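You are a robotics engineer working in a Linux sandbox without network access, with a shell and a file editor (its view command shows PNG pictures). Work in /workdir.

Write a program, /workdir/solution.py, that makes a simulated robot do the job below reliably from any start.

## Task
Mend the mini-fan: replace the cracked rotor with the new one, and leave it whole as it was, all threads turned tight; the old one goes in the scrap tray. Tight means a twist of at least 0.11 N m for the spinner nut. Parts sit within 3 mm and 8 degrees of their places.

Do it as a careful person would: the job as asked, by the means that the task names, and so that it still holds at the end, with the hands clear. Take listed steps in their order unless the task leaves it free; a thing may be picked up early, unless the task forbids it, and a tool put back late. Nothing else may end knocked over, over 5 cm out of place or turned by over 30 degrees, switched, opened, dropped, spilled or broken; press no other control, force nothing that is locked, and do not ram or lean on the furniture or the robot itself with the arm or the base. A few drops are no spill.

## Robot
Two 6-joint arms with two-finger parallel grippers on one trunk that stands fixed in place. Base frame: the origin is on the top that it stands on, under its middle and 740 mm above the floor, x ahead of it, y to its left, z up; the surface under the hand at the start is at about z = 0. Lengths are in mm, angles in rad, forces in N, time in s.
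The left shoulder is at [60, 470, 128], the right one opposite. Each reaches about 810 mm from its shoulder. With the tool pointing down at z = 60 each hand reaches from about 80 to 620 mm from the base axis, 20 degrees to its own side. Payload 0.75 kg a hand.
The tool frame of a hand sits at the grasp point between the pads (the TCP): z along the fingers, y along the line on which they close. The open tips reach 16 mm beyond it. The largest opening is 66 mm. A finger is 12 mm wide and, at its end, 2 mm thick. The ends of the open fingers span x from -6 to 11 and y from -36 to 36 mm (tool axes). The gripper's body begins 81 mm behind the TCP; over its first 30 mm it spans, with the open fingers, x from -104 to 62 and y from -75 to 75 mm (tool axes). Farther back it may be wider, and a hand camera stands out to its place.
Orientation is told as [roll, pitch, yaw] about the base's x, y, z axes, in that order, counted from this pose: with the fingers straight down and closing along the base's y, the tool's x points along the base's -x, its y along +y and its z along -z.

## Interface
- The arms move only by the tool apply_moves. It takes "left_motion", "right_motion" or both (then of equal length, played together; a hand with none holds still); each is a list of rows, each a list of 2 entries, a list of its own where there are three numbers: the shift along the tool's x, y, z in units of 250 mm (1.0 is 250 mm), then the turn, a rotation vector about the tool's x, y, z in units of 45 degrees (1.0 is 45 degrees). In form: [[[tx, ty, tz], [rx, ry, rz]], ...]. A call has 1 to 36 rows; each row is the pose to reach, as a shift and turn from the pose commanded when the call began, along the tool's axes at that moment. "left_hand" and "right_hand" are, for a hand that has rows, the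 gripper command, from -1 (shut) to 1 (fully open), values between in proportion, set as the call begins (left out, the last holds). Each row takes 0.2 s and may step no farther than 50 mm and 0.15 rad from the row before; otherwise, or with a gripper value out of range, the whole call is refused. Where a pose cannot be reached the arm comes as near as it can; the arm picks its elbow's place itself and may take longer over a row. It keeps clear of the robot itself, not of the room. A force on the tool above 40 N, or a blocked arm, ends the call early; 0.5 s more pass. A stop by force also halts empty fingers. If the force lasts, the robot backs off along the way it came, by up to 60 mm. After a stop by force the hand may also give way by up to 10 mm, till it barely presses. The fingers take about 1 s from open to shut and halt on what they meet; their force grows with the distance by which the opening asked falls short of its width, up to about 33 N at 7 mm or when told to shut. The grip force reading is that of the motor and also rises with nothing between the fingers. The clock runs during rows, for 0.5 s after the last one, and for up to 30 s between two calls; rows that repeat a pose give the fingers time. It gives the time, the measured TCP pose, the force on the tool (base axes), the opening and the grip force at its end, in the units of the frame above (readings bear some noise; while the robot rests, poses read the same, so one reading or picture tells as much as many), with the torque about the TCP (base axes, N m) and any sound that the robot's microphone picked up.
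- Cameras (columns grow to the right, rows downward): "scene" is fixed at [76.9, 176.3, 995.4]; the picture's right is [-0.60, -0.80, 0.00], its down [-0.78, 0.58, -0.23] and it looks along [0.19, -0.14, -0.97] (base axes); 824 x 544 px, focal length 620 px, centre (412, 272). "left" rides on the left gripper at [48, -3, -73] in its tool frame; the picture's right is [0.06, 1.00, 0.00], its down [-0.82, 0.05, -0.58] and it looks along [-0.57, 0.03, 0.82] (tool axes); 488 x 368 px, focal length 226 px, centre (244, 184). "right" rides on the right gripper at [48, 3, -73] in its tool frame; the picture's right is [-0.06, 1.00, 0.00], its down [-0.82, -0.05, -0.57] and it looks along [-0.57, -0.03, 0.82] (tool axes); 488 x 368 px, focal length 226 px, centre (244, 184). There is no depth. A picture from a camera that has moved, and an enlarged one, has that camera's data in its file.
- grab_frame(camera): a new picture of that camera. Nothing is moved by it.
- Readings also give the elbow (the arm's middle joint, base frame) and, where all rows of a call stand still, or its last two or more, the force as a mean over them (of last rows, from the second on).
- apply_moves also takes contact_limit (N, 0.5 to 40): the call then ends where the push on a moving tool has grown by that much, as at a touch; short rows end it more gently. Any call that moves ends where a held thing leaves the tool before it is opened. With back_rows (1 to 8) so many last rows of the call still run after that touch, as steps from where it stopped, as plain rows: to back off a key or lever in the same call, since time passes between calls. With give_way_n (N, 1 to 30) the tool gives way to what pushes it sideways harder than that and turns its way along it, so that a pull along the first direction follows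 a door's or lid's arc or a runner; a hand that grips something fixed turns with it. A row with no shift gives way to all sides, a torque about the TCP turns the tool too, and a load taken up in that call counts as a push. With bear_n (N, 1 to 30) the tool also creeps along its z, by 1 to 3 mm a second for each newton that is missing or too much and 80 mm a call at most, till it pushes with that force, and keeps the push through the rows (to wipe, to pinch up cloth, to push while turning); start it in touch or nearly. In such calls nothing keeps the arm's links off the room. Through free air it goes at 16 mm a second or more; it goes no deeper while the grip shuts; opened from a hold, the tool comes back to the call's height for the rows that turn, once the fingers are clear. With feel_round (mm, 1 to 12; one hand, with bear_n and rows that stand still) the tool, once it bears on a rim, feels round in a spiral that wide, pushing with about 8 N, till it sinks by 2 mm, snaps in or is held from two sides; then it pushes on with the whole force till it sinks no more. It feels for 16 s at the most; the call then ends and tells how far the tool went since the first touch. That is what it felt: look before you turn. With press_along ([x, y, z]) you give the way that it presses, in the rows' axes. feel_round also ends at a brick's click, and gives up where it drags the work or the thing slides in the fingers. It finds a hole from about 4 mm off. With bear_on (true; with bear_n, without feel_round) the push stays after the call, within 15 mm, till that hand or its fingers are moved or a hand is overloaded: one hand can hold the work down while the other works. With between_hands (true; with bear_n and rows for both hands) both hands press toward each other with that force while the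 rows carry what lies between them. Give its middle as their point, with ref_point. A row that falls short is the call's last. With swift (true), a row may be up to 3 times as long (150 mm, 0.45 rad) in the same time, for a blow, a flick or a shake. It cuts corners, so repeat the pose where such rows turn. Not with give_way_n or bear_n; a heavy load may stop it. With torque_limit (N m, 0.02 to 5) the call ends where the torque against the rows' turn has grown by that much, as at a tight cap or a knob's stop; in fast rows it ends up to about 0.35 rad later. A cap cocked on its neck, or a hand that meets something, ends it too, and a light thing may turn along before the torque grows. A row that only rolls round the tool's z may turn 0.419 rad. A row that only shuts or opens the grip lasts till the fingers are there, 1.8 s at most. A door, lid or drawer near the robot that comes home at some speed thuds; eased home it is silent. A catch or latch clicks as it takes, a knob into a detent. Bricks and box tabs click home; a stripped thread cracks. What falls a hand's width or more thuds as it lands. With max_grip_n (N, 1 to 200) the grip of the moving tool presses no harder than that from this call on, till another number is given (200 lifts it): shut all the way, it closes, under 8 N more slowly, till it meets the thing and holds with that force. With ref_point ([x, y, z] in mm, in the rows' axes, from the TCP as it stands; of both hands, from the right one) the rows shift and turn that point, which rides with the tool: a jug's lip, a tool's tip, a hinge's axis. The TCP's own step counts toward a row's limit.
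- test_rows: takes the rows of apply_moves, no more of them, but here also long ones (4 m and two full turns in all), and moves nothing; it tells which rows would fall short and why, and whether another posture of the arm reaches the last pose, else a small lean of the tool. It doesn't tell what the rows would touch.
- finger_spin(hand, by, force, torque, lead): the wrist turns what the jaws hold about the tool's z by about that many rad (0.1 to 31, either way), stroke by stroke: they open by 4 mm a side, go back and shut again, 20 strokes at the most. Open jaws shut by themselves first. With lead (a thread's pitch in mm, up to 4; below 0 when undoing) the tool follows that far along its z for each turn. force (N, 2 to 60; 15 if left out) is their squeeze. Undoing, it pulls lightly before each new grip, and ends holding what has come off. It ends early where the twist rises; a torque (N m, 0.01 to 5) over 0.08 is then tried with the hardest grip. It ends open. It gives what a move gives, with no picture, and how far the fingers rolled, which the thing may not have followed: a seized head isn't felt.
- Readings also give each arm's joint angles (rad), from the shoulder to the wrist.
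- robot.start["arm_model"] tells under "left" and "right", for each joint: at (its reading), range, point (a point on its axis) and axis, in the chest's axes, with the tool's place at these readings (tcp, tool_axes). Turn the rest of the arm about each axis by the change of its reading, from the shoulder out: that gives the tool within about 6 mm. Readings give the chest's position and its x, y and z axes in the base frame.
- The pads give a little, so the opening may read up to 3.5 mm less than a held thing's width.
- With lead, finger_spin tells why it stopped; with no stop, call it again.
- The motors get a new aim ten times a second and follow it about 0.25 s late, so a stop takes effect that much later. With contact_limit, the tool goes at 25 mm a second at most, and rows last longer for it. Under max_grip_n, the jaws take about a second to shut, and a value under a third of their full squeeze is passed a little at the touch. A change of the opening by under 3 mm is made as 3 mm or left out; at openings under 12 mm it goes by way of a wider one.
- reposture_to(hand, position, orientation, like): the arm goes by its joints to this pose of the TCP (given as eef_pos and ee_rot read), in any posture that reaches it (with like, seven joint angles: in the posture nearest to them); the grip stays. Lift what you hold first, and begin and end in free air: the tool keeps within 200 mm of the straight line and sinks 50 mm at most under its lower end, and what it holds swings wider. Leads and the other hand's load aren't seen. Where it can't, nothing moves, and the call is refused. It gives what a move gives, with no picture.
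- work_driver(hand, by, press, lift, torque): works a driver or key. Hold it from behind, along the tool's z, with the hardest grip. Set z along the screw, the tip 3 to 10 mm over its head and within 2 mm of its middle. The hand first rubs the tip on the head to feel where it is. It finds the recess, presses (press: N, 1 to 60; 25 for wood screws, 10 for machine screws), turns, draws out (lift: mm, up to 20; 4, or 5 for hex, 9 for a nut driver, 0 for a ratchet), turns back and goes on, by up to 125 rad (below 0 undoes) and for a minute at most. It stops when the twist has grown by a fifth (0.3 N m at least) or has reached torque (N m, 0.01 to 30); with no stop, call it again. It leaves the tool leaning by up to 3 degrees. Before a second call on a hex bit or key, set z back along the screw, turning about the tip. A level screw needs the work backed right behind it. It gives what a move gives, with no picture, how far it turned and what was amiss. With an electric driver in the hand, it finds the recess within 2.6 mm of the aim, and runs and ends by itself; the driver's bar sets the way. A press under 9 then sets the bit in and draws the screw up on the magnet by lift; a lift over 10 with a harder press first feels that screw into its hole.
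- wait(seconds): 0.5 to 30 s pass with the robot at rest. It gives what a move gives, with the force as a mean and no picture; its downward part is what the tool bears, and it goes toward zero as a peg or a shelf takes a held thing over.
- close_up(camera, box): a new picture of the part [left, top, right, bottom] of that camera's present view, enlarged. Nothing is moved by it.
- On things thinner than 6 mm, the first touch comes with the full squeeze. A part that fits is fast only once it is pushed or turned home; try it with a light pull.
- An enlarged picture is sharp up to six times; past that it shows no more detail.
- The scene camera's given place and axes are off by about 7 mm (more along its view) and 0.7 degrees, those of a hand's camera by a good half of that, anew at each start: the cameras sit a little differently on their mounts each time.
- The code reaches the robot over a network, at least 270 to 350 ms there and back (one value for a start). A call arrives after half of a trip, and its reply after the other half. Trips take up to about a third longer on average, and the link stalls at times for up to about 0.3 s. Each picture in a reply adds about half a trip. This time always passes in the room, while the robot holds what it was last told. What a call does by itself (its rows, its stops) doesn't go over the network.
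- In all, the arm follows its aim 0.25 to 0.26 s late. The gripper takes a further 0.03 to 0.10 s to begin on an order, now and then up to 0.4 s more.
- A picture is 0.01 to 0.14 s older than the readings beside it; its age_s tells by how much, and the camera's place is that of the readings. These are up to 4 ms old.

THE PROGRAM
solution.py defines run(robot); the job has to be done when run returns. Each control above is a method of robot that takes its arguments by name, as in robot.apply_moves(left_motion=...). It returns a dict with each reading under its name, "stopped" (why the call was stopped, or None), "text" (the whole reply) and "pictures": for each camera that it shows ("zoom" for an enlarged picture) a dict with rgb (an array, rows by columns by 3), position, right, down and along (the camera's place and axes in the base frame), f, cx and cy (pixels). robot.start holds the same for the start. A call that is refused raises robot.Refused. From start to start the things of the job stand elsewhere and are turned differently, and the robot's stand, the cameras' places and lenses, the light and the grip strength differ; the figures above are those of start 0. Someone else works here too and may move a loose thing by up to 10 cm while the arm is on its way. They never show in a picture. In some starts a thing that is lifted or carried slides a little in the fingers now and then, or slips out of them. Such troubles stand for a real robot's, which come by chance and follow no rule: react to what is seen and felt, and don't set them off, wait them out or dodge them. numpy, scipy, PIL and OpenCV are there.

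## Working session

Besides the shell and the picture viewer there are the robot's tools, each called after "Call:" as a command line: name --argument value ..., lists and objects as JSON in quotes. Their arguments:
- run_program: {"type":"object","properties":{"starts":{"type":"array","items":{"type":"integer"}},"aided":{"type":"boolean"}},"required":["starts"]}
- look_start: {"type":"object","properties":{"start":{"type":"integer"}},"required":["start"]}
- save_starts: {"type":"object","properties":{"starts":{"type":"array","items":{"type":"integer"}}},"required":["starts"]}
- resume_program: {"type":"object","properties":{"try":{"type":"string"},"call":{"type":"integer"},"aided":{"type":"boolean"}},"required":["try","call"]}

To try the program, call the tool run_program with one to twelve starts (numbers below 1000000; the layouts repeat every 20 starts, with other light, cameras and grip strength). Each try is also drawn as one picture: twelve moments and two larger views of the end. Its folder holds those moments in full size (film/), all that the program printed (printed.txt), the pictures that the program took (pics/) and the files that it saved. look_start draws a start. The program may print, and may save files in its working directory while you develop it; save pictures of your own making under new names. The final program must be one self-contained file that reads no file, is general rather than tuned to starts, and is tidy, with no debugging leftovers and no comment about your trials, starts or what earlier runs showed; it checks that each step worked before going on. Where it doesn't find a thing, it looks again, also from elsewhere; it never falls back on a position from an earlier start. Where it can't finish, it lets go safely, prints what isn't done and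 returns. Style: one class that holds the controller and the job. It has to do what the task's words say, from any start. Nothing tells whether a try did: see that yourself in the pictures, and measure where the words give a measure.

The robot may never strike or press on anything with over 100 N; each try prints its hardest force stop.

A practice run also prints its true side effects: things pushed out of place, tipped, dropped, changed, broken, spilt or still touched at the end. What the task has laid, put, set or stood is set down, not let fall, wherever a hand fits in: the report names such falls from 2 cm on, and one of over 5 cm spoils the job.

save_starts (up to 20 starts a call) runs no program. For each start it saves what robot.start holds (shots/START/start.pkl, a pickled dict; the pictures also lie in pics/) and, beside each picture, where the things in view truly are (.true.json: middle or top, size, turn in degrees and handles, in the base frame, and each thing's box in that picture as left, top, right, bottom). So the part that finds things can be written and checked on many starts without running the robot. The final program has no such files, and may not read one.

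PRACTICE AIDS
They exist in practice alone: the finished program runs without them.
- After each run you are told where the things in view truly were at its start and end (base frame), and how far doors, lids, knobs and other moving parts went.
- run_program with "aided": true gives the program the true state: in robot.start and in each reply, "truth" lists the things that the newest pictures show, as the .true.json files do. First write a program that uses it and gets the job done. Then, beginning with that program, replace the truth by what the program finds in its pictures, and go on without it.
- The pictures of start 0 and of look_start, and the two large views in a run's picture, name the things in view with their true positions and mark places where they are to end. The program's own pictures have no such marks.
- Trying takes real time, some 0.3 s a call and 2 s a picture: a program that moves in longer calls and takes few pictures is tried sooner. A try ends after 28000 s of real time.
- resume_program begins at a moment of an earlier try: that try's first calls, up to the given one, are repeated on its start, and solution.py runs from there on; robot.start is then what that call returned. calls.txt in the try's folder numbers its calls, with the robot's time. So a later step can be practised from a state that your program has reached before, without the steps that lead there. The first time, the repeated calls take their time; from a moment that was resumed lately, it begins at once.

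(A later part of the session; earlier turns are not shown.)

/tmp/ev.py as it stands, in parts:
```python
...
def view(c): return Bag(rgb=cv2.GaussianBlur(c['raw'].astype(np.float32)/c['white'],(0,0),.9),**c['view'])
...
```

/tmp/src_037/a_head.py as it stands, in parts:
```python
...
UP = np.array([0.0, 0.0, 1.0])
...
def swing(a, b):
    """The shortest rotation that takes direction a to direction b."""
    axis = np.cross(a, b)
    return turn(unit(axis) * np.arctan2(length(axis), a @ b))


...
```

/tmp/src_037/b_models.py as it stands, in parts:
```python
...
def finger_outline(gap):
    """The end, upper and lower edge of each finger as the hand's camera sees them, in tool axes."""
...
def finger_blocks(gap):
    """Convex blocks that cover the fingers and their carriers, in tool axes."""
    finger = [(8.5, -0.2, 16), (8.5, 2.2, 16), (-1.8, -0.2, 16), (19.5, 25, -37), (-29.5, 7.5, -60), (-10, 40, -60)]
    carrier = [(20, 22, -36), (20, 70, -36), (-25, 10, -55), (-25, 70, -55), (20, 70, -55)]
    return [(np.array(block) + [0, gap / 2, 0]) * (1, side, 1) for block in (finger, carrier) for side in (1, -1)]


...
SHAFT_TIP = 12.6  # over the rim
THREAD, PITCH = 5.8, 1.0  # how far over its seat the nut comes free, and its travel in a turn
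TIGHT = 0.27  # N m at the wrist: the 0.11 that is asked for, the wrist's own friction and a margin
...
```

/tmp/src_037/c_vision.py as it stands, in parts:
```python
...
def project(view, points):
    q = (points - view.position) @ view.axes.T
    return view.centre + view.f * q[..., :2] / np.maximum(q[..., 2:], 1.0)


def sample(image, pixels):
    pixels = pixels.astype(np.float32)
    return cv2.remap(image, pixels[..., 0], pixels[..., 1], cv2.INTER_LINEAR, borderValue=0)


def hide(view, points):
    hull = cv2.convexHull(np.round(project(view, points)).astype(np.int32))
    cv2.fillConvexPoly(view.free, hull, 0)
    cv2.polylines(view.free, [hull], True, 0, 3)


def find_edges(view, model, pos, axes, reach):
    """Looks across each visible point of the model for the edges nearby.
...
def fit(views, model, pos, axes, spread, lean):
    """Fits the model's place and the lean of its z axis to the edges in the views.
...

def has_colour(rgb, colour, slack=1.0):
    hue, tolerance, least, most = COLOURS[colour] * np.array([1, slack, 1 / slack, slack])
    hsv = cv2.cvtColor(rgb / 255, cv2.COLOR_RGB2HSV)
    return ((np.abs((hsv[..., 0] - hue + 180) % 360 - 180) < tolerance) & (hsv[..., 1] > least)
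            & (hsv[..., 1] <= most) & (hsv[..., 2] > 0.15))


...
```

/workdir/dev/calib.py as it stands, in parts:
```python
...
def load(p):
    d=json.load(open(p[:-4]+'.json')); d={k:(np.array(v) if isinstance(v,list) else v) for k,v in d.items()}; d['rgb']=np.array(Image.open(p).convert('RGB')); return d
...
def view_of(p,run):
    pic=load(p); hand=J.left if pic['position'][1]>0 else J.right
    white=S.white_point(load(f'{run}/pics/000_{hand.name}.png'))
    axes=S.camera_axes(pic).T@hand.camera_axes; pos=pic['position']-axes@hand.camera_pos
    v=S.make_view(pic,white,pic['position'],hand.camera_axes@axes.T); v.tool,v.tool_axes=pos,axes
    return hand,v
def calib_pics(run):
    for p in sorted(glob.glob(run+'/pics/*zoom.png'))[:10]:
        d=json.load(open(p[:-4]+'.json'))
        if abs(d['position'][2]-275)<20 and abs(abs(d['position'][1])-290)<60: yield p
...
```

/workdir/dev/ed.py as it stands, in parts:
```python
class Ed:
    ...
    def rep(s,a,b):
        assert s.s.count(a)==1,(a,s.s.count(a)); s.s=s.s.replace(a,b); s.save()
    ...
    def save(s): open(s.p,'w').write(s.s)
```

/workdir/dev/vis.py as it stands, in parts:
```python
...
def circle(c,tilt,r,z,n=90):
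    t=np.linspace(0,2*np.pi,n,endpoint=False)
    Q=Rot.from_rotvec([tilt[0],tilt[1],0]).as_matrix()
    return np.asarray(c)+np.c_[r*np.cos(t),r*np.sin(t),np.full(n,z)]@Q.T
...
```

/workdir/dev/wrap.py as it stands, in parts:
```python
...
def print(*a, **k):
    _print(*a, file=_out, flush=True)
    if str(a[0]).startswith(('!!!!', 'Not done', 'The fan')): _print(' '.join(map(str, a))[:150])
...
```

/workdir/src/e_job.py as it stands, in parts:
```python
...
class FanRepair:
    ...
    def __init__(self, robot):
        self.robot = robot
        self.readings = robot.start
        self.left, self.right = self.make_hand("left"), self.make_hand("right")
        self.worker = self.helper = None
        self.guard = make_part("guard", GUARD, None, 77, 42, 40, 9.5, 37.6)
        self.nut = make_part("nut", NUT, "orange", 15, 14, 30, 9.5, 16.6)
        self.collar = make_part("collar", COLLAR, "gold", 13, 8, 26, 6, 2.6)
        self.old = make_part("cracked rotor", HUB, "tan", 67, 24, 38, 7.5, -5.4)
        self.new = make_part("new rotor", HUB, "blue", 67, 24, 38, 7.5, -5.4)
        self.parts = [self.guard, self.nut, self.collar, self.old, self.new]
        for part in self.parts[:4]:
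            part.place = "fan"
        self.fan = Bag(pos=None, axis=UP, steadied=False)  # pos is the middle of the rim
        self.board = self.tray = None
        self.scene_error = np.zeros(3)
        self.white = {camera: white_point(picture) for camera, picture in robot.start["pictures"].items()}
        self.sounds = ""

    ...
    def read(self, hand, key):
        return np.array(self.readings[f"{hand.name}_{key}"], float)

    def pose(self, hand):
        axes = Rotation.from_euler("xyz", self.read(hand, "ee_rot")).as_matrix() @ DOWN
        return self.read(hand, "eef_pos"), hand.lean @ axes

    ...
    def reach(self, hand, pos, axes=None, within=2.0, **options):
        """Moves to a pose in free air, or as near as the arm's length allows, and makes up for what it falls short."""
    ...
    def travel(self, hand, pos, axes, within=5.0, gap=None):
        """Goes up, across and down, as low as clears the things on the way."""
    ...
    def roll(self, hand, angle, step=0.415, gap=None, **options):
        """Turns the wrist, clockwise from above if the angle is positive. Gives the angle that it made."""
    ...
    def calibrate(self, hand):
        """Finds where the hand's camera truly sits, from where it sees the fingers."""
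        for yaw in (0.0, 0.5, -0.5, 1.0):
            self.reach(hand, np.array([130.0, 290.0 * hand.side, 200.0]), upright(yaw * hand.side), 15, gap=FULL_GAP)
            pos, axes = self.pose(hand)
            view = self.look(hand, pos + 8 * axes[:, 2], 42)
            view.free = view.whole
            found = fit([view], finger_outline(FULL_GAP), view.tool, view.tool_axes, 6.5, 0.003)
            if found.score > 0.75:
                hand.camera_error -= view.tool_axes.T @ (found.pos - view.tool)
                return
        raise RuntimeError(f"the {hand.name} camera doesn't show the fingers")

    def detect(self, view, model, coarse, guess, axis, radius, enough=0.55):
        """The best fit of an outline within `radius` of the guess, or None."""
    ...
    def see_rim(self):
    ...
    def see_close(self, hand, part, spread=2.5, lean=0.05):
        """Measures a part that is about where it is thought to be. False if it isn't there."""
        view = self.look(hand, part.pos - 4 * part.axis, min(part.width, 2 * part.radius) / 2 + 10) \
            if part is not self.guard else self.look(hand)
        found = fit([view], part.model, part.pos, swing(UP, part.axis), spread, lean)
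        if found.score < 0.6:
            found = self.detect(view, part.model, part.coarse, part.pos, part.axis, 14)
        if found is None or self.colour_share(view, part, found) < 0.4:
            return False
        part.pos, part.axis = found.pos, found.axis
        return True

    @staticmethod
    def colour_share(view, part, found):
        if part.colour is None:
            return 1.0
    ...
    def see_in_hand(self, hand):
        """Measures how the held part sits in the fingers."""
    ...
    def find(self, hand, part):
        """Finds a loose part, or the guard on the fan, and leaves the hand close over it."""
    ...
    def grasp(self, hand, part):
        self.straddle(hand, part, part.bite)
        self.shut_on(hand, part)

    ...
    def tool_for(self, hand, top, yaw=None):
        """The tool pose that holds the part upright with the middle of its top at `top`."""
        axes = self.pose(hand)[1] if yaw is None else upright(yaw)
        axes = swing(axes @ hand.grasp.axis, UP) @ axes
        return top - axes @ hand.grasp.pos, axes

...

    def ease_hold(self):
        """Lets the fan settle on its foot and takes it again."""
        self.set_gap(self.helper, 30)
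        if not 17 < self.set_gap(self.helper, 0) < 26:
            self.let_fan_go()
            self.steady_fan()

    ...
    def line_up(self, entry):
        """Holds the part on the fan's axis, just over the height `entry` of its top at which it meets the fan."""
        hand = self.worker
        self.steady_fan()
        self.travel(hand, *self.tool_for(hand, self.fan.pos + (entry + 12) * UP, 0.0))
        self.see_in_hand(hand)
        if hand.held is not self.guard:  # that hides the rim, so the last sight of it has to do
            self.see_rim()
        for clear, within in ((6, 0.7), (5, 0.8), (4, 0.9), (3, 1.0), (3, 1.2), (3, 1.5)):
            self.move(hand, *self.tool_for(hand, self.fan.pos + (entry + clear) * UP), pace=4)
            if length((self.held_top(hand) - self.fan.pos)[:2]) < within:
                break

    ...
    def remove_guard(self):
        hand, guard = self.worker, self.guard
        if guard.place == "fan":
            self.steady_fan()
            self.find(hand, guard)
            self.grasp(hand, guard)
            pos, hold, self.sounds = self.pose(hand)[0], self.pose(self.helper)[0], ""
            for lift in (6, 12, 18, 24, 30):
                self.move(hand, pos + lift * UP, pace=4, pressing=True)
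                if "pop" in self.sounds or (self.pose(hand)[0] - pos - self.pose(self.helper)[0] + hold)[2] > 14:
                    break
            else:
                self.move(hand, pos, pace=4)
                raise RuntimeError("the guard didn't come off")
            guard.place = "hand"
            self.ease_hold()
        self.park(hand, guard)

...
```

```bash
cd /workdir && cat > /tmp/c2.py <<'EOF'
import sys; sys.path.insert(0,'/workdir/dev')
from calib import *
tints={'grey':(-.33,-.33,-.33),'r':(-1,0,0),'rg':(-.7,-.3,0),'r6':(-.6,-.25,-.15),'any':None}
res={k:[] for k in tints}; names=[]
for run in sorted(glob.glob('/workdir/runs/03[6789]_*')):
    for p in calib_pics(run):
        hand,v=view_of(p,run); names.append(p[14:])
        for k,t in tints.items():
            m=S.finger_outline(66)
            if t is None: m['kind'][:]=S.ANY
            else: m['tint'][:]=t
            f=S.fit([v],m,v.tool,v.tool_axes,6.5,0.003)
            res[k].append(np.r_[f.score,-v.tool_axes.T@(f.pos-v.tool)])
g=np.array(res['grey'])
for k in tints:
    a=np.array(res[k]); d=np.linalg.norm(a[:,1:]-g[:,1:],axis=1)
    print(k,'lowest',np.round(np.sort(a[:,0])[:12],2),'mean',a[:,0].mean().round(3),'diff to grey',np.round(np.sort(d)[::-1][:8],1),'median',np.median(d).round(2), 'mean shift',np.round(np.median(a[:,1:]-g[:,1:],0),2))
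a=np.array(res['rg'])
for i,n in enumerate(names):
    if min(g[i,0],a[i,0])<0.86: print(n,np.round(g[i],2),np.round(a[i],2))
EOF
python3 /tmp/c2.py
```

```text
grey lowest [0.63 0.69 0.7  0.74 0.75 0.77 0.8  0.81 0.82 0.82 0.82 0.82] mean 0.948 diff to grey [0. 0. 0. 0. 0. 0. 0. 0.] median 0.0 mean shift [0. 0. 0.]
r lowest [0.68 0.69 0.7  0.77 0.78 0.79 0.81 0.82 0.82 0.82 0.82 0.83] mean 0.952 diff to grey [0.5 0.1 0.  0.  0.  0.  0.  0. ] median 0.01 mean shift [-0.    0.    0.01]
rg lowest [0.65 0.69 0.7  0.76 0.76 0.77 0.79 0.81 0.81 0.82 0.82 0.82] mean 0.951 diff to grey [1.3 0.5 0.1 0.  0.  0.  0.  0. ] median 0.01 mean shift [-0.    0.    0.01]
r6 lowest [0.66 0.69 0.7  0.76 0.76 0.78 0.81 0.81 0.82 0.82 0.82 0.83] mean 0.951 diff to grey [0.5 0.1 0.  0.  0.  0.  0.  0. ] median 0.01 mean shift [-0.    0.    0.01]
any lowest [0.67 0.71 0.73 0.81 0.81 0.82 0.82 0.82 0.82 0.84 0.86 0.86] mean 0.959 diff to grey [6.  0.5 0.1 0.1 0.  0.  0.  0. ] median 0.0 mean shift [-0. -0.  0.]
036_start29/pics/002_zoom.png [ 0.84  1.97 -1.64  3.34] [ 0.84  1.97 -1.64  3.35]
036_start35/pics/051_zoom.png [ 0.77 -0.69  4.87  2.68] [ 0.79 -0.69  4.87  2.7 ]
036_start35/pics/098_zoom.png [ 0.83 -1.26  4.46  3.39] [ 0.83 -1.26  4.45  3.43]
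036_start35/pics/142_zoom.png [ 0.82 -1.22  4.48  3.16] [ 0.82 -1.23  4.48  3.18]
036_start38/pics/002_zoom.png [ 0.82  1.68  0.58 -3.66] [ 0.82  1.67  0.59 -3.65]
036_start46/pics/005_zoom.png [ 0.8  -4.45 -3.3  -1.12] [ 0.81 -4.45 -3.3  -1.11]
036_start46/pics/007_zoom.png [ 0.83 -4.46 -3.31 -1.26] [ 0.86 -4.47 -3.31 -1.23]
037_start35/pics/002_zoom.png [ 0.82 -1.27  4.42  3.59] [ 0.82 -1.27  4.42  3.62]
037_start49/pics/005_zoom.png [ 0.81  8.01 -3.27 -1.25] [ 0.77  8.47 -3.58 -2.45]
039_start13089/pics/005_zoom.png [ 0.82 -1.71  2.73 -1.85] [ 0.81 -1.31  2.71 -1.59]
039_start13089/pics/007_zoom.png [ 0.84 -1.64  2.69 -2.  ] [ 0.85 -1.64  2.68 -2.01]
039_start13089/pics/010_zoom.png [ 0.85 -1.66  2.72 -1.89] [ 0.85 -1.66  2.72 -1.88]
039_start6476/pics/005_zoom.png [ 0.75  0.2  -1.03 -2.08] [ 0.76  0.2  -1.03 -2.09]
039_start6476/pics/007_zoom.png [ 0.69 -0.03 -1.11 -3.05] [ 0.69 -0.03 -1.11 -3.05]
039_start6476/pics/010_zoom.png [ 0.7  -0.03 -1.1  -3.05] [ 0.7  -0.03 -1.1  -3.03]
039_start6476/pics/013_zoom.png [ 0.63  1.85 -2.49 -7.47] [ 0.65  1.88 -2.51 -7.52]
039_start6476/pics/020_zoom.png [ 0.74  0.19 -1.03 -2.09] [ 0.76  0.19 -1.03 -2.09]
039_start6476/pics/022_zoom.png [ 0.82 -0.11 -1.05 -2.5 ] [ 0.84 -0.11 -1.05 -2.48]
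```

```bash
cd /workdir && cat > /tmp/c3.py <<'EOF'
import sys; sys.path.insert(0,'/workdir/dev')
from calib import *
ps=['039_start6476/pics/005_zoom.png','039_start6476/pics/007_zoom.png','036_start35/pics/051_zoom.png','036_start46/pics/005_zoom.png']
tiles=[]
for p in ps:
    p='/workdir/runs/'+p; run=os.path.dirname(os.path.dirname(p))
    hand,v=view_of(p,run); m=S.finger_outline(66)
    for lean in (0.003,0.01,0.02):
        f=S.fit([v],m,v.tool,v.tool_axes,6.5,lean)
        print(p[14:],lean,round(f.score,2),np.round(-v.tool_axes.T@(f.pos-v.tool),1),np.round(v.tool_axes.T@np.cross(v.tool_axes[:,2],f.axis),3))
    f=S.fit([v],m,v.tool,v.tool_axes,6.5,0.003)
    e=S.find_edges(v,m,f.pos,S.swing(v.tool_axes[:,2],f.axis)@v.tool_axes,0.8)
    off=e.offset[:,0]
    print('  ',[np.round(off[(e.index//20)==k][[1,-2]],1).tolist() if ((e.index//20)==k).sum()>3 else None for k in range(6)])
    im=cv2.resize(np.clip(v.rgb*1.6,0,255).astype(np.uint8),None,fx=1.5,fy=1.5)
    for q,o in zip(e.pixels,off): cv2.circle(im,tuple(np.round((q+.5)*1.5).astype(int)),1,(0,255,0) if abs(o)<1.1 else (255,0,255),-1)
    tiles.append(cv2.resize(im,(732,552)))
Image.fromarray(np.vstack([np.hstack(tiles[:2]),np.hstack(tiles[2:])])).save('/tmp/v.png')
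EOF
python3 /tmp/c3.py
```

```text
039_start6476/pics/005_zoom.png 0.003 0.75 [ 0.2 -1.  -2.1] [ 0.006 -0.    -0.   ]
039_start6476/pics/005_zoom.png 0.01 0.88 [ 0.1 -1.2 -2.3] [ 0.015  0.002 -0.   ]
039_start6476/pics/005_zoom.png 0.02 0.88 [ 0.1 -1.2 -2.3] [0.016 0.005 0.   ]
   [[0.4, 0.5], [2.1, 2.6], [-0.4, -0.6], [-0.2, -0.1], [-0.7, -0.2], [0.1, 0.2]]
039_start6476/pics/007_zoom.png 0.003 0.69 [-0.  -1.1 -3. ] [ 0.001 -0.     0.   ]
039_start6476/pics/007_zoom.png 0.01 0.83 [-0.  -1.1 -2.3] [ 0.012  0.001 -0.   ]
039_start6476/pics/007_zoom.png 0.02 0.86 [-0.  -1.1 -2.3] [ 0.013  0.001 -0.   ]
   [[0.0, 0.1], [-0.1, 0.1], [0.2, -0.3], [2.8, -2.4], [-2.5, 1000.0], [-0.3, 0.1]]
036_start35/pics/051_zoom.png 0.003 0.77 [-0.7  4.9  2.7] [-0.002  0.001  0.   ]
036_start35/pics/051_zoom.png 0.01 0.82 [-0.7  4.9  2.6] [-0.005  0.007  0.   ]
036_start35/pics/051_zoom.png 0.02 0.97 [-1.2  4.5  4.1] [-0.01   0.007  0.   ]
   [[-0.0, -0.1], [0.0, -0.7], [-3.3, -3.3], [-0.2, -0.1], [1.1, 0.8], [-0.0, 0.4]]
036_start46/pics/005_zoom.png 0.003 0.8 [-4.5 -3.3 -1.1] [ 0.001  0.001 -0.   ]
036_start46/pics/005_zoom.png 0.01 0.79 [-4.5 -3.3 -1.1] [0.003 0.005 0.   ]
036_start46/pics/005_zoom.png 0.02 0.78 [-4.5 -3.3 -1. ] [0.003 0.008 0.   ]
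   [[-0.1, -1.7], [0.9, 0.7], [-0.2, 0.5], [-2.6, 1000.0], [-0.5, -0.4], [-0.1, -0.1]]
```

View /tmp/v.png

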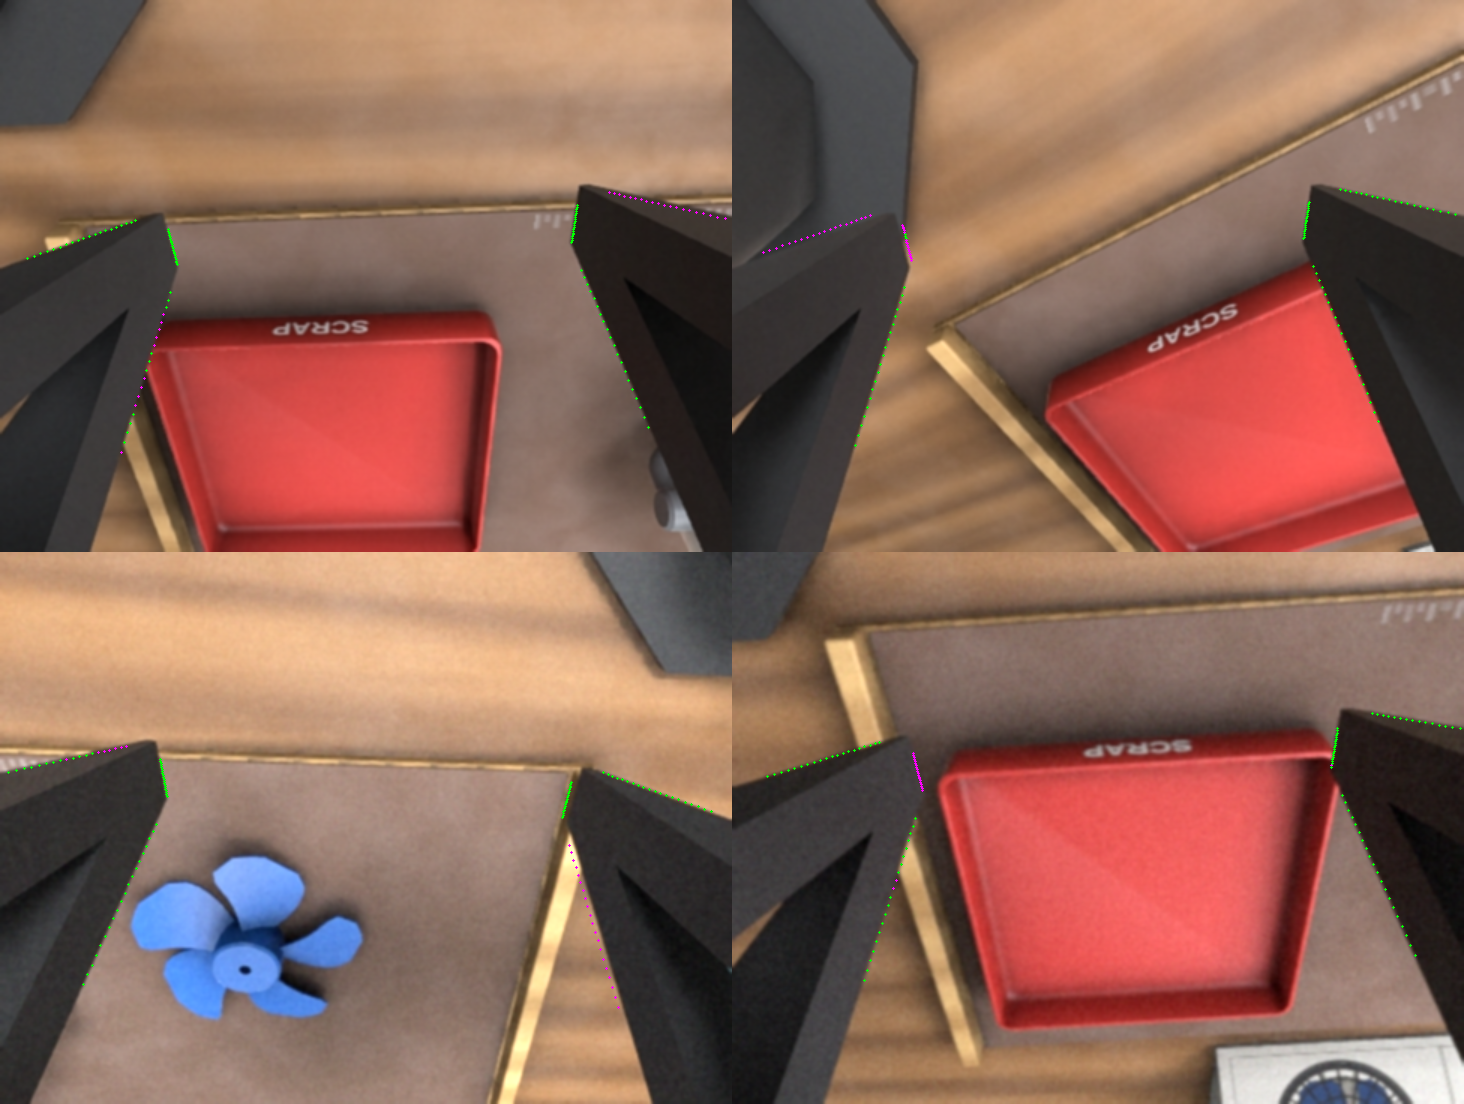

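```bash
cd /workdir && cat > /tmp/c4.py <<'EOF'
import sys; sys.path.insert(0,'/workdir/dev')
from calib import *
leans=(0.003,0.008,0.015,0.025)
res={k:[] for k in leans}; names=[]
for run in sorted(glob.glob('/workdir/runs/03[6789]_*')):
    for p in calib_pics(run):
        hand,v=view_of(p,run); names.append(p[14:]+hand.name[0])
        for k in leans:
            f=S.fit([v],S.finger_outline(66),v.tool,v.tool_axes,6.5,k)
            res[k].append(np.r_[f.score,-v.tool_axes.T@(f.pos-v.tool),(v.tool_axes.T@np.cross(v.tool_axes[:,2],f.axis))[:2]])
g=np.array(res[0.003])
for k in leans:
    a=np.array(res[k]); d=np.linalg.norm(a[:,1:4]-g[:,1:4],axis=1)
    print(k,'lowest',np.round(np.sort(a[:,0])[:12],2),'mean',a[:,0].mean().round(3),'diff',np.round(np.sort(d)[::-1][:8],1),'median',np.median(d).round(2),'tilt sd',a[:,4:].std(0).round(4),a[:,4:].mean(0).round(4))
a=np.array(res[0.015])
for i,n in enumerate(names):
    if any(s in n for s in('start35','start46','start49','13089','6476')): print(n,np.round(g[i,:4],2),np.round(a[i],3))
EOF
python3 /tmp/c4.py
```

```text
0.003 lowest [0.63 0.69 0.7  0.74 0.75 0.77 0.8  0.81 0.82 0.82 0.82 0.82] mean 0.948 diff [0. 0. 0. 0. 0. 0. 0. 0.] median 0.0 tilt sd [0.0038 0.0005] [-0.0008  0.    ]
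0.008 lowest [0.62 0.78 0.8  0.82 0.82 0.82 0.82 0.83 0.83 0.84 0.86 0.86] mean 0.96 diff [0.8 0.7 0.3 0.3 0.3 0.2 0.2 0.2] median 0.02 tilt sd [0.0066 0.0023] [-0.0008  0.0002]
0.015 lowest [0.6  0.78 0.78 0.82 0.82 0.83 0.83 0.85 0.85 0.86 0.87 0.87] mean 0.963 diff [0.8 0.7 0.3 0.3 0.3 0.3 0.3 0.2] median 0.03 tilt sd [0.0072 0.004 ] [-0.0009  0.0004]
0.025 lowest [0.62 0.78 0.78 0.81 0.82 0.82 0.83 0.85 0.85 0.86 0.87 0.87] mean 0.962 diff [15.5  0.8  0.7  0.6  0.3  0.3  0.3  0.3] median 0.03 tilt sd [0.0076 0.005 ] [-0.0008  0.0006]
036_start35/pics/002_zoom.pngl [ 0.88 -0.98  4.43  3.96] [ 1.    -1.088  4.513  3.873 -0.007  0.008]
036_start35/pics/005_zoom.pngr [ 0.99 -0.3  -1.48  3.35] [ 9.910e-01 -3.010e-01 -1.480e+00  3.355e+00  1.000e-03  6.000e-03]
036_start35/pics/051_zoom.pngl [ 0.77 -0.69  4.87  2.68] [ 0.815 -0.697  4.923  2.64  -0.005  0.01 ]
036_start35/pics/053_zoom.pngr [ 1.   -0.3  -1.49  3.38] [ 9.920e-01 -3.040e-01 -1.489e+00  3.385e+00  1.000e-03  5.000e-03]
036_start35/pics/098_zoom.pngl [ 0.83 -1.26  4.46  3.39] [ 8.320e-01 -1.277e+00  4.439e+00  3.380e+00  3.000e-03  5.000e-03]
036_start35/pics/100_zoom.pngr [ 1.   -0.29 -1.49  3.36] [ 1.    -0.297 -1.488  3.363  0.     0.006]
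036_start35/pics/142_zoom.pngl [ 0.82 -1.22  4.48  3.16] [ 8.320e-01 -1.261e+00  4.439e+00  3.133e+00  7.000e-03  4.000e-03]
036_start35/pics/144_zoom.pngr [ 0.99 -0.3  -1.49  3.38] [ 1.000e+00 -3.000e-01 -1.486e+00  3.379e+00  1.000e-03  6.000e-03]
036_start46/pics/002_zoom.pngl [ 1.    3.1   1.13 -0.86] [ 1.000e+00  3.089e+00  1.183e+00 -8.700e-01 -1.100e-02  1.000e-03]
036_start46/pics/005_zoom.pngr [ 0.8  -4.45 -3.3  -1.12] [ 7.830e-01 -4.486e+00 -3.304e+00 -1.038e+00  3.000e-03  7.000e-03]
036_start46/pics/007_zoom.pngr [ 0.83 -4.46 -3.31 -1.26] [ 8.170e-01 -4.461e+00 -3.312e+00 -1.227e+00  1.000e-03  4.000e-03]
037_start35/pics/002_zoom.pngl [ 0.82 -1.27  4.42  3.59] [ 0.877 -1.007  4.626  3.626 -0.008  0.013]
037_start35/pics/005_zoom.pngr [ 1.   -0.3  -1.48  3.35] [ 1.    -0.3   -1.478  3.351  0.     0.006]
037_start49/pics/002_zoom.pngl [ 1.    0.6  -4.89 -0.84] [ 1.000e+00  6.000e-01 -4.878e+00 -8.430e-01 -2.000e-03  2.000e-03]
037_start49/pics/005_zoom.pngr [ 0.81  8.01 -3.27 -1.25] [ 7.750e-01  7.985e+00 -3.275e+00 -1.169e+00  7.000e-03  3.000e-03]
037_start49/pics/007_zoom.pngr [ 1.    8.04 -3.29 -1.32] [ 1.000e+00  8.037e+00 -3.309e+00 -1.310e+00  4.000e-03  2.000e-03]
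038_start463/pics/002_zoom.pngl [ 0.99  1.06 -0.39 -3.13] [ 9.920e-01  1.057e+00 -4.010e-01 -3.126e+00  2.000e-03  3.000e-03]
038_start463/pics/005_zoom.pngr [ 0.99 -1.39  2.43 -1.58] [ 9.830e-01 -1.386e+00  2.438e+00 -1.579e+00 -1.000e-03 -4.000e-03]
039_start13089/pics/002_zoom.pngl [ 1.    1.05 -0.4  -3.43] [ 1.     1.033 -0.355 -3.446 -0.01   0.005]
039_start13089/pics/005_zoom.pngr [ 0.82 -1.71  2.73 -1.85] [ 0.975 -1.488  2.555 -1.801  0.015 -0.003]
039_start13089/pics/007_zoom.pngr [ 0.84 -1.64  2.69 -2.  ] [ 8.470e-01 -1.603e+00  2.638e+00 -1.919e+00  1.000e-02  1.000e-03]
039_start13089/pics/010_zoom.pngr [ 0.85 -1.66  2.72 -1.89] [ 9.660e-01 -1.514e+00  2.581e+00 -1.809e+00  1.400e-02 -2.000e-03]
039_start6476/pics/002_zoom.pngl [ 0.99 -2.05  0.27  5.18] [ 9.910e-01 -2.051e+00  2.820e-01  5.171e+00 -4.000e-03 -3.000e-03]
039_start6476/pics/005_zoom.pngr [ 0.75  0.2  -1.03 -2.08] [ 0.875  0.052 -1.181 -2.267  0.016  0.004]
039_start6476/pics/007_zoom.pngr [ 0.69 -0.03 -1.11 -3.05] [ 8.500e-01 -3.800e-02 -1.134e+00 -2.318e+00  1.300e-02  1.000e-03]
039_start6476/pics/010_zoom.pngr [ 0.7  -0.03 -1.1  -3.05] [ 9.080e-01  1.600e-02 -1.162e+00 -2.242e+00  1.500e-02  2.000e-03]
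039_start6476/pics/013_zoom.pngr [ 0.63  1.85 -2.49 -7.47] [ 6.000e-01  1.721e+00 -2.374e+00 -7.411e+00 -6.000e-03 -4.000e-03]
039_start6476/pics/017_zoom.pngl [ 0.98 -2.05  0.26  5.2 ] [ 9.830e-01 -2.051e+00  2.790e-01  5.192e+00 -4.000e-03 -2.000e-03]
039_start6476/pics/020_zoom.pngr [ 0.74  0.19 -1.03 -2.09] [ 0.875  0.057 -1.184 -2.275  0.016  0.004]
039_start6476/pics/022_zoom.pngr [ 0.82 -0.11 -1.05 -2.5 ] [ 8.670e-01 -4.800e-02 -1.126e+00 -2.325e+00  1.200e-02  1.000e-03]
```

```bash
cd /workdir && ls runs/039_start8678/pics | grep png | tr '\n' ' '
```

```text
000_left.png 000_right.png 000_scene.png 002_zoom.png 005_zoom.png 007_left.png 011_right.png 016_left.png 018_left.png 022_left.png 026_scene.png 028_left.png 032_right.png 035_scene.png 040_zoom.png 045_zoom.png 051_left.png 053_left.png 070_left.png 079_left.png 080_zoom.png 082_left.png 083_zoom.png 110_left.png 111_zoom.png 140_left.png 141_zoom.png 147_zoom.png 155_left.png 156_zoom.png 165_zoom.png 172_left.png 173_zoom.png 183_zoom.png 193_left.png 196_zoom.png 208_zoom.png 215_left.png 219_zoom.png 228_zoom.png 229_left.png 239_left.png 240_zoom.png 243_left.png 246_zoom.png 253_zoom.png 254_left.png 263_left.png 264_zoom.png 267_left.png 269_zoom.png 279_zoom.png 280_left.png 286_left.png 287_zoom.png 299_left.png 300_zoom.png 327_left.png 328_zoom.png 353_left.png 354_zoom.png 357_left.png 360_left.png 371_left.png 377_left.png 385_left.png 392_right.png 394_right.png 397_zoom.png 404_zoom.png 410_right.png 
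```

```bash
cd /workdir && python3 - <<'EOF'
import glob,os,json
import numpy as np
from PIL import Image, ImageDraw
n=['053_left','070_left','353_left','357_left','360_left','371_left','377_left','385_left','079_left']
s=Image.new('RGB',(1464,3*368))
for i,k in enumerate(n):
    f=f'/workdir/runs/039_start8678/pics/{k}.png'; d=json.load(open(f[:-3]+'json'))
    im=Image.open(f).convert('RGB').resize((488,368)); ImageDraw.Draw(im).text((4,4),f"{k} {d['position']} yaw {np.degrees(np.arctan2(-d['right'][0],d['right'][1])):.1f}",fill='yellow'); s.paste(im,(488*(i%3),368*(i//3)))
s.save('/tmp/v.png')
EOF
```

```text
(no output)
```

View /tmp/v.png

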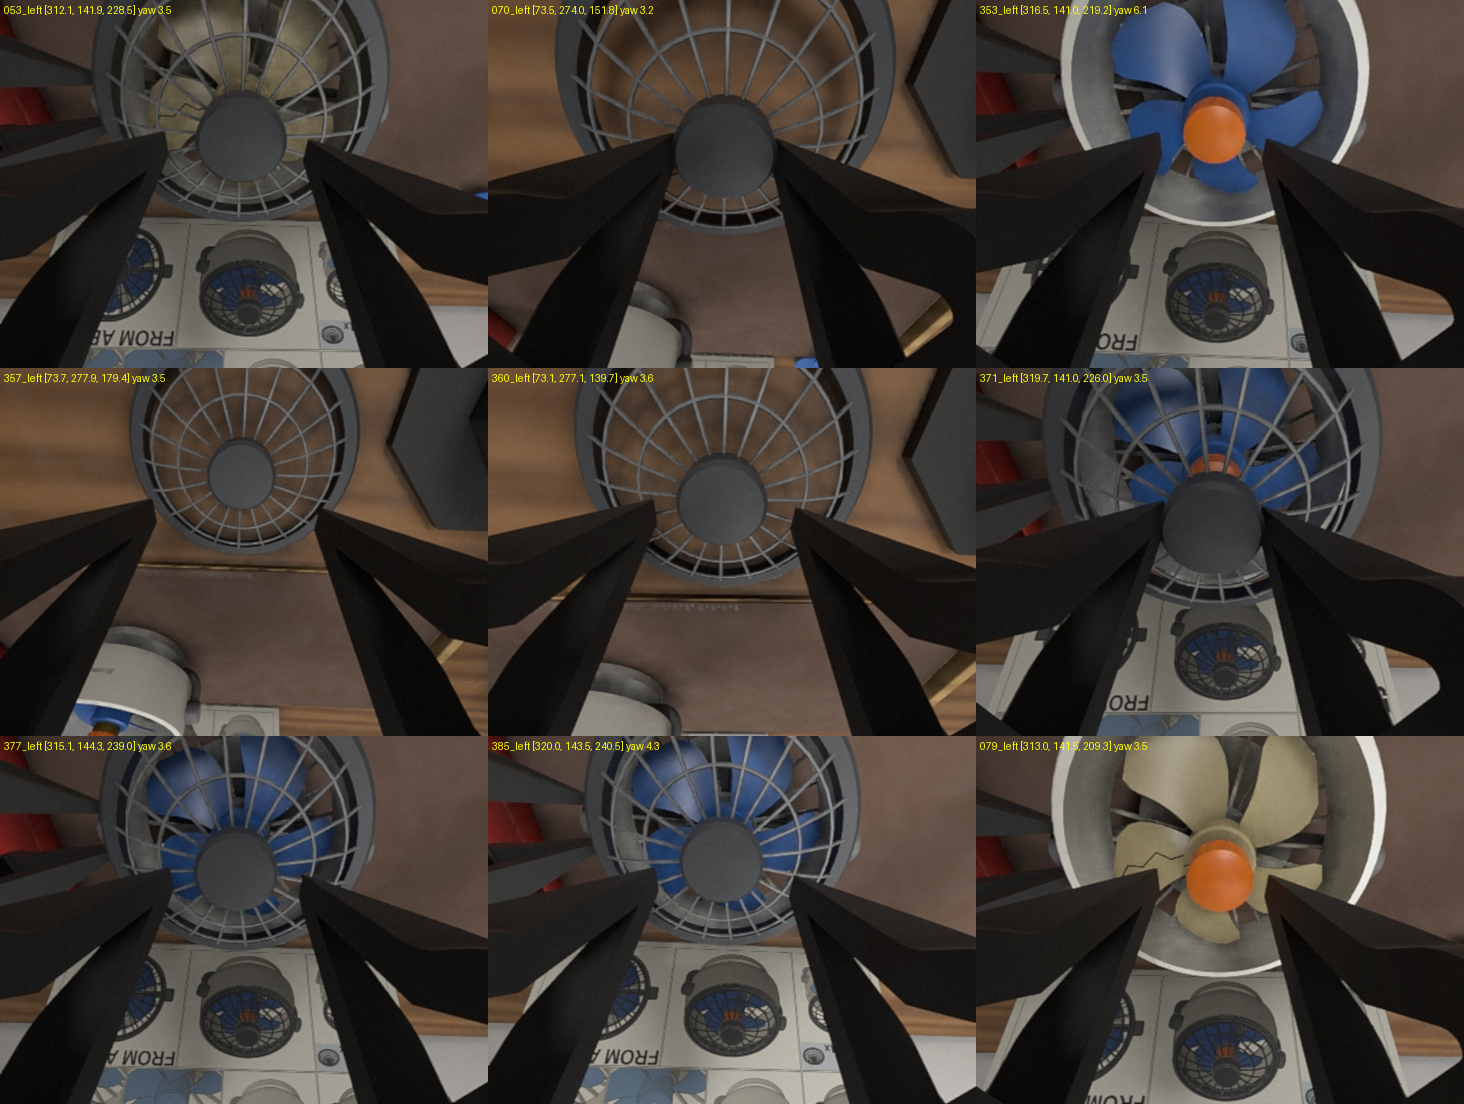

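```bash
cd /workdir && cat > /tmp/g1.py <<'EOF'
import sys; sys.path.insert(0,'/workdir/dev')
from calib import *
def gview(p,run,gap=56):
    hand,v=view_of(p,run)
    for b in S.finger_blocks(gap): S.hide(v,v.tool+b@v.tool_axes.T)
    return hand,v
def profile(v,f,radius,z):
    ang=np.linspace(0,2*np.pi,360,endpoint=False)
    pts=f.pos+np.c_[radius*np.cos(ang),radius*np.sin(ang),0*ang+z]@S.swing(S.UP,f.axis).T
    px=S.project(v,pts)[None]
    return ang,S.sample(v.rgb,px)[0],S.sample(v.free,px)[0]>0
if __name__=='__main__':
    run='/workdir/runs/039_start8678'
    rows=[]
    for k,gap in (('053_left',56),('070_left',40),('360_left',56),('371_left',40),('377_left',54),('385_left',54)):
        hand,v=gview(f'{run}/pics/{k}.png',run,gap)
        f=J.detect(v,S.GUARD,S.GUARD_COARSE,v.tool+20*v.tool_axes[:,2],S.UP,30,0.4)
        print(k,np.round(f.pos,1),round(f.score,2))
        im=np.array([ (lambda a:a[1]*a[2][:,None])(profile(v,f,r,np.interp(r,[20,27,33,40.1,49,58.2,67],[-11.5,-12,-13,-14.5,-18,-21.6,-28]))) for r in np.arange(22,66,0.5)])
        rows.append(cv2.resize(np.clip(im*1.8,0,255).astype(np.uint8),(1440,150)))
    Image.fromarray(np.vstack(rows)).save('/tmp/v.png')
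EOF
python3 /tmp/g1.py
```

```text
053_left [349.5 140.7 137.1] 0.85
070_left [111.3 271.1  75.9] 0.92
360_left [110.  275.2  47.4] 0.96
371_left [360.  139.3 152. ] 0.85
377_left [355.2 139.2 138.5] 0.88
385_left [355.5 138.3 137.5] 0.89
```

View /tmp/v.png

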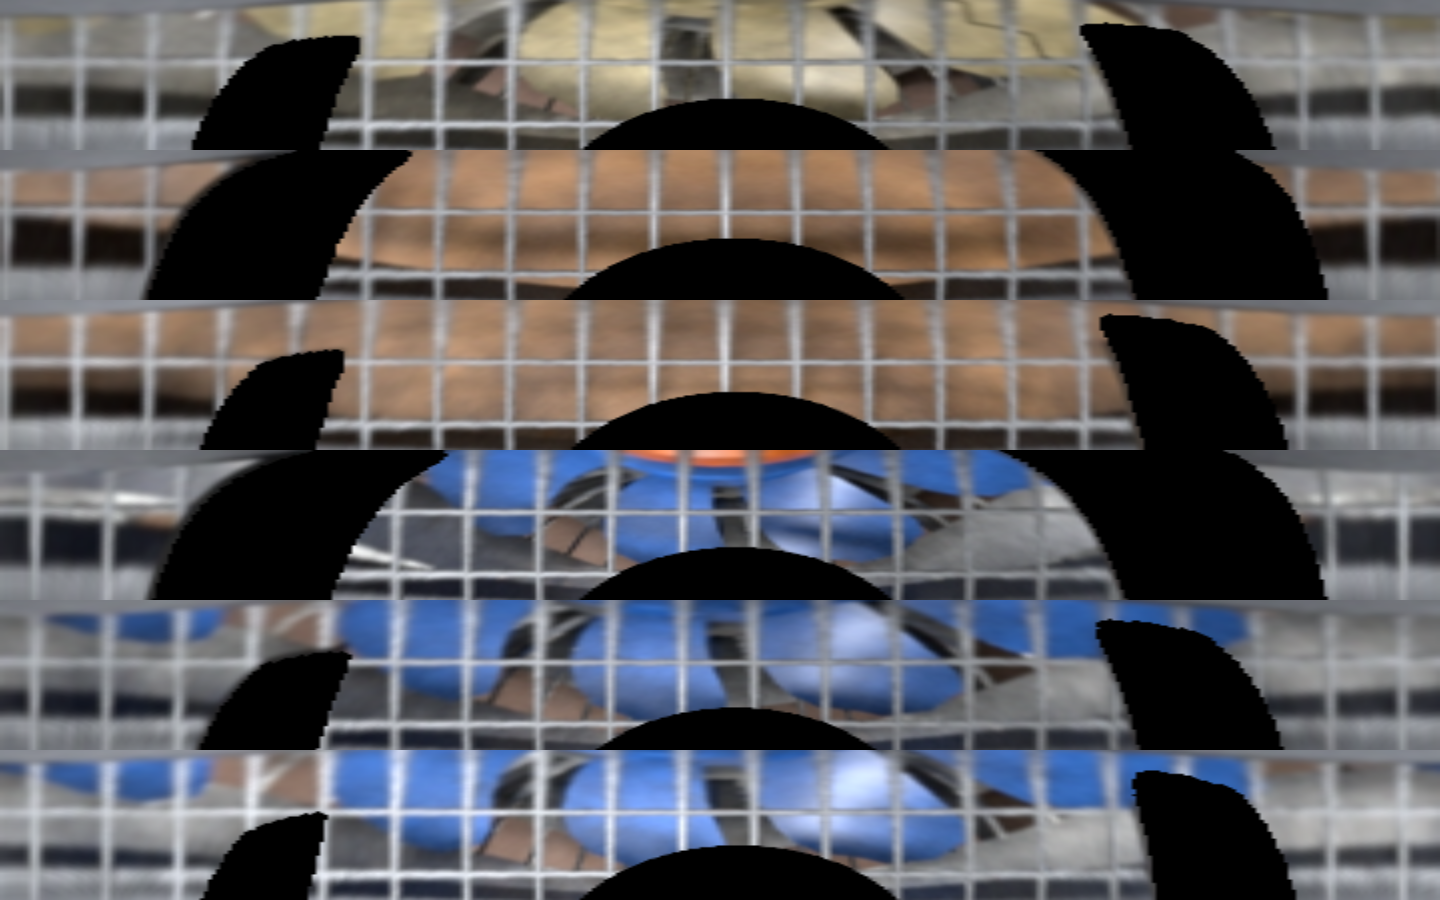

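```bash
cd /workdir && cp -r src /tmp/src_039 && python3 - <<'EOF'
exec(open('/workdir/dev/ed.py').read())
e=Ed('b_models.py')
e.rep('''THREAD, PITCH = 5.8''','''SPOKES = 20  # of the guard
THREAD, PITCH = 5.8''')
e=Ed('c_vision.py')
e.rep('''def has_colour(''','''def spoke_turn(view, guard, expected):
    """The guard's turn about its axis: of all that its spokes allow, the nearest to the expected one."""
    angles, radii = np.meshgrid(np.radians(np.arange(360)), np.arange(32.0, 56.0))
    points = np.dstack([radii * np.cos(angles), radii * np.sin(angles), -1.5 - radii / 3])
    pixels = project(view, guard.pos + points @ swing(UP, guard.axis).T)
    grey, free = sample(view.rgb, pixels).min(2), sample(view.free, pixels)
    ridge = np.maximum(grey - np.maximum(np.roll(grey, 3, 1), np.roll(grey, -3, 1)), 0) * free
    return expected + np.angle(np.sum(ridge * np.exp(1j * SPOKES * (angles - expected)))) / SPOKES


def has_colour(''')
e=Ed('e_job.py')
e.rep('''view.tool_axes, 6.5, 0.003)''','''view.tool_axes, 6.5, 0.012)''')
e.rep('''for yaw in (0.0, 0.5, -0.5, 1.0):''','''for yaw in (0.0, -0.5, 0.5, -1.0):''')
e.rep('''        self.fan = Bag(pos=None''','''        self.guard.turn = self.guard.turn_on_fan = 0.0
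        self.fan = Bag(pos=None''')
e.rep('''        part.pos, part.axis = found.pos, found.axis
        return True

    @staticmethod''','''        part.pos, part.axis = found.pos, found.axis
        if part is self.guard:
            part.turn = spoke_turn(view, part, part.turn)
        return True

    @staticmethod''')
e.rep('''    def ease_hold(self):''','''    def fan_turn(self, middle):
        """How far the fan stands turned about its middle, told by where the helper holds it."""
        outward = self.pose(self.helper)[0] - middle
        return -np.arctan(outward[0] / outward[1])

    def ease_hold(self):''')
e.rep('''        self.travel(hand, *self.tool_for(hand, self.fan.pos + (entry + 12) * UP, 0.0))
        self.see_in_hand(hand)
        if hand.held is not self.guard:  # that hides the rim, so the last sight of it has to do
            self.see_rim()
''','''        above = self.fan.pos + (entry + 12) * UP
        self.travel(hand, *self.tool_for(hand, above, 0.0))
        self.see_in_hand(hand)
        if hand.held is self.guard:  # it hides the rim, so the last sight of that has to do
            yaw = self.fan_turn(self.fan.pos) + self.guard.turn_on_fan - self.guard.turn
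            self.reach(hand, *self.tool_for(hand, above, yaw), within=5)
        else:
            self.see_rim()
''')
e.rep('''            self.find(hand, guard)
            self.grasp(hand, guard)
''','''            self.find(hand, guard)
            guard.turn_on_fan = guard.turn - self.fan_turn(guard.pos)
            self.grasp(hand, guard)
''')
EOF
python3 dev/build.py final && cat > /tmp/g2.py <<'EOF'
import sys; sys.path.insert(0,'/tmp'); sys.path.insert(0,'/workdir/dev')
from g1 import *
for run in sorted(glob.glob('/workdir/runs/039_*')):
    out=[];t=0
    for p in sorted(glob.glob(run+'/pics/*_left.png')+glob.glob(run+'/pics/*_right.png')):
        d=json.load(open(p[:-3]+'json'))
        if d['position'][2]>262: continue
        hand,v=gview(p,run,50)
        f=S.fit([v],S.GUARD,v.tool+(20)*v.tool_axes[:,2],np.eye(3),9,0.07)
        if f.score>0.72 and f.count>150:
            t=S.spoke_turn(v,f,t); out.append(f'{os.path.basename(p)[:3]}:{np.degrees(t):.1f}')
    print(os.path.basename(run),' '.join(out))
EOF
python3 /tmp/g2.py
```

```text
039_start10880 018:-1.8 020:-1.8 047:-1.9 049:-1.8 061:-2.1 334:-2.0 336:-2.0 346:-2.2 354:-2.1 362:-2.2
039_start11984 018:-2.5 022:-2.7 073:-3.6 077:-3.7 088:-4.1 355:-3.9 357:-4.1 367:-3.8 377:-4.4 386:-4.5
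039_start13089 023:-2.2 027:-2.2 074:-3.1 077:-3.2 088:-3.3 360:-3.5 368:-2.7 374:-2.7 383:-2.8
039_start14196 018:-1.2 021:-1.3 074:-1.6 085:-2.2 349:-2.1 351:-2.2 359:-1.8 364:-1.9 373:-1.9
039_start2072 018:4.8 021:4.7 047:5.2 050:5.1 065:9.1 326:9.1 328:9.2 336:8.6 341:8.7 351:8.6
039_start3173 018:2.1 021:2.1 048:3.1 050:3.2 062:2.8 320:2.9 322:2.9 335:3.3 342:3.1 351:3.1
039_start4274 018:-2.1 022:-1.8 052:-0.7 054:-0.7 070:-0.2 337:0.1 339:-0.3 347:-0.2 353:3.1 363:3.2
039_start5375 018:0.7 022:0.8 051:1.0 053:1.2 068:5.1 331:4.9 333:5.0 342:4.8 347:4.6 357:4.8
039_start6476 035:-1.1 038:-1.1 085:-1.8 088:-1.9 101:-2.5 358:-2.5 360:-2.6 368:-2.2 373:-2.0 381:-2.1
039_start7577 018:3.7 022:4.4 049:4.9 051:5.0 066:5.4 330:5.3 340:6.5 347:6.2 356:6.2
039_start8678 018:1.3 022:1.4 051:1.2 053:1.3 070:0.9 357:0.2 360:0.7 371:8.3 377:8.2 385:8.3
039_start9779 018:-2.9 022:-2.5 054:-3.3 056:-3.2 070:-2.6 336:-3.6 338:-3.3 346:-2.6 352:-2.8 361:-2.9
```

```bash
cd /workdir && awk 'length>120{print FILENAME": "FNR": "length}' solution.py; cp solution.py /tmp/final_v2.py
```

```text
(no output)
```

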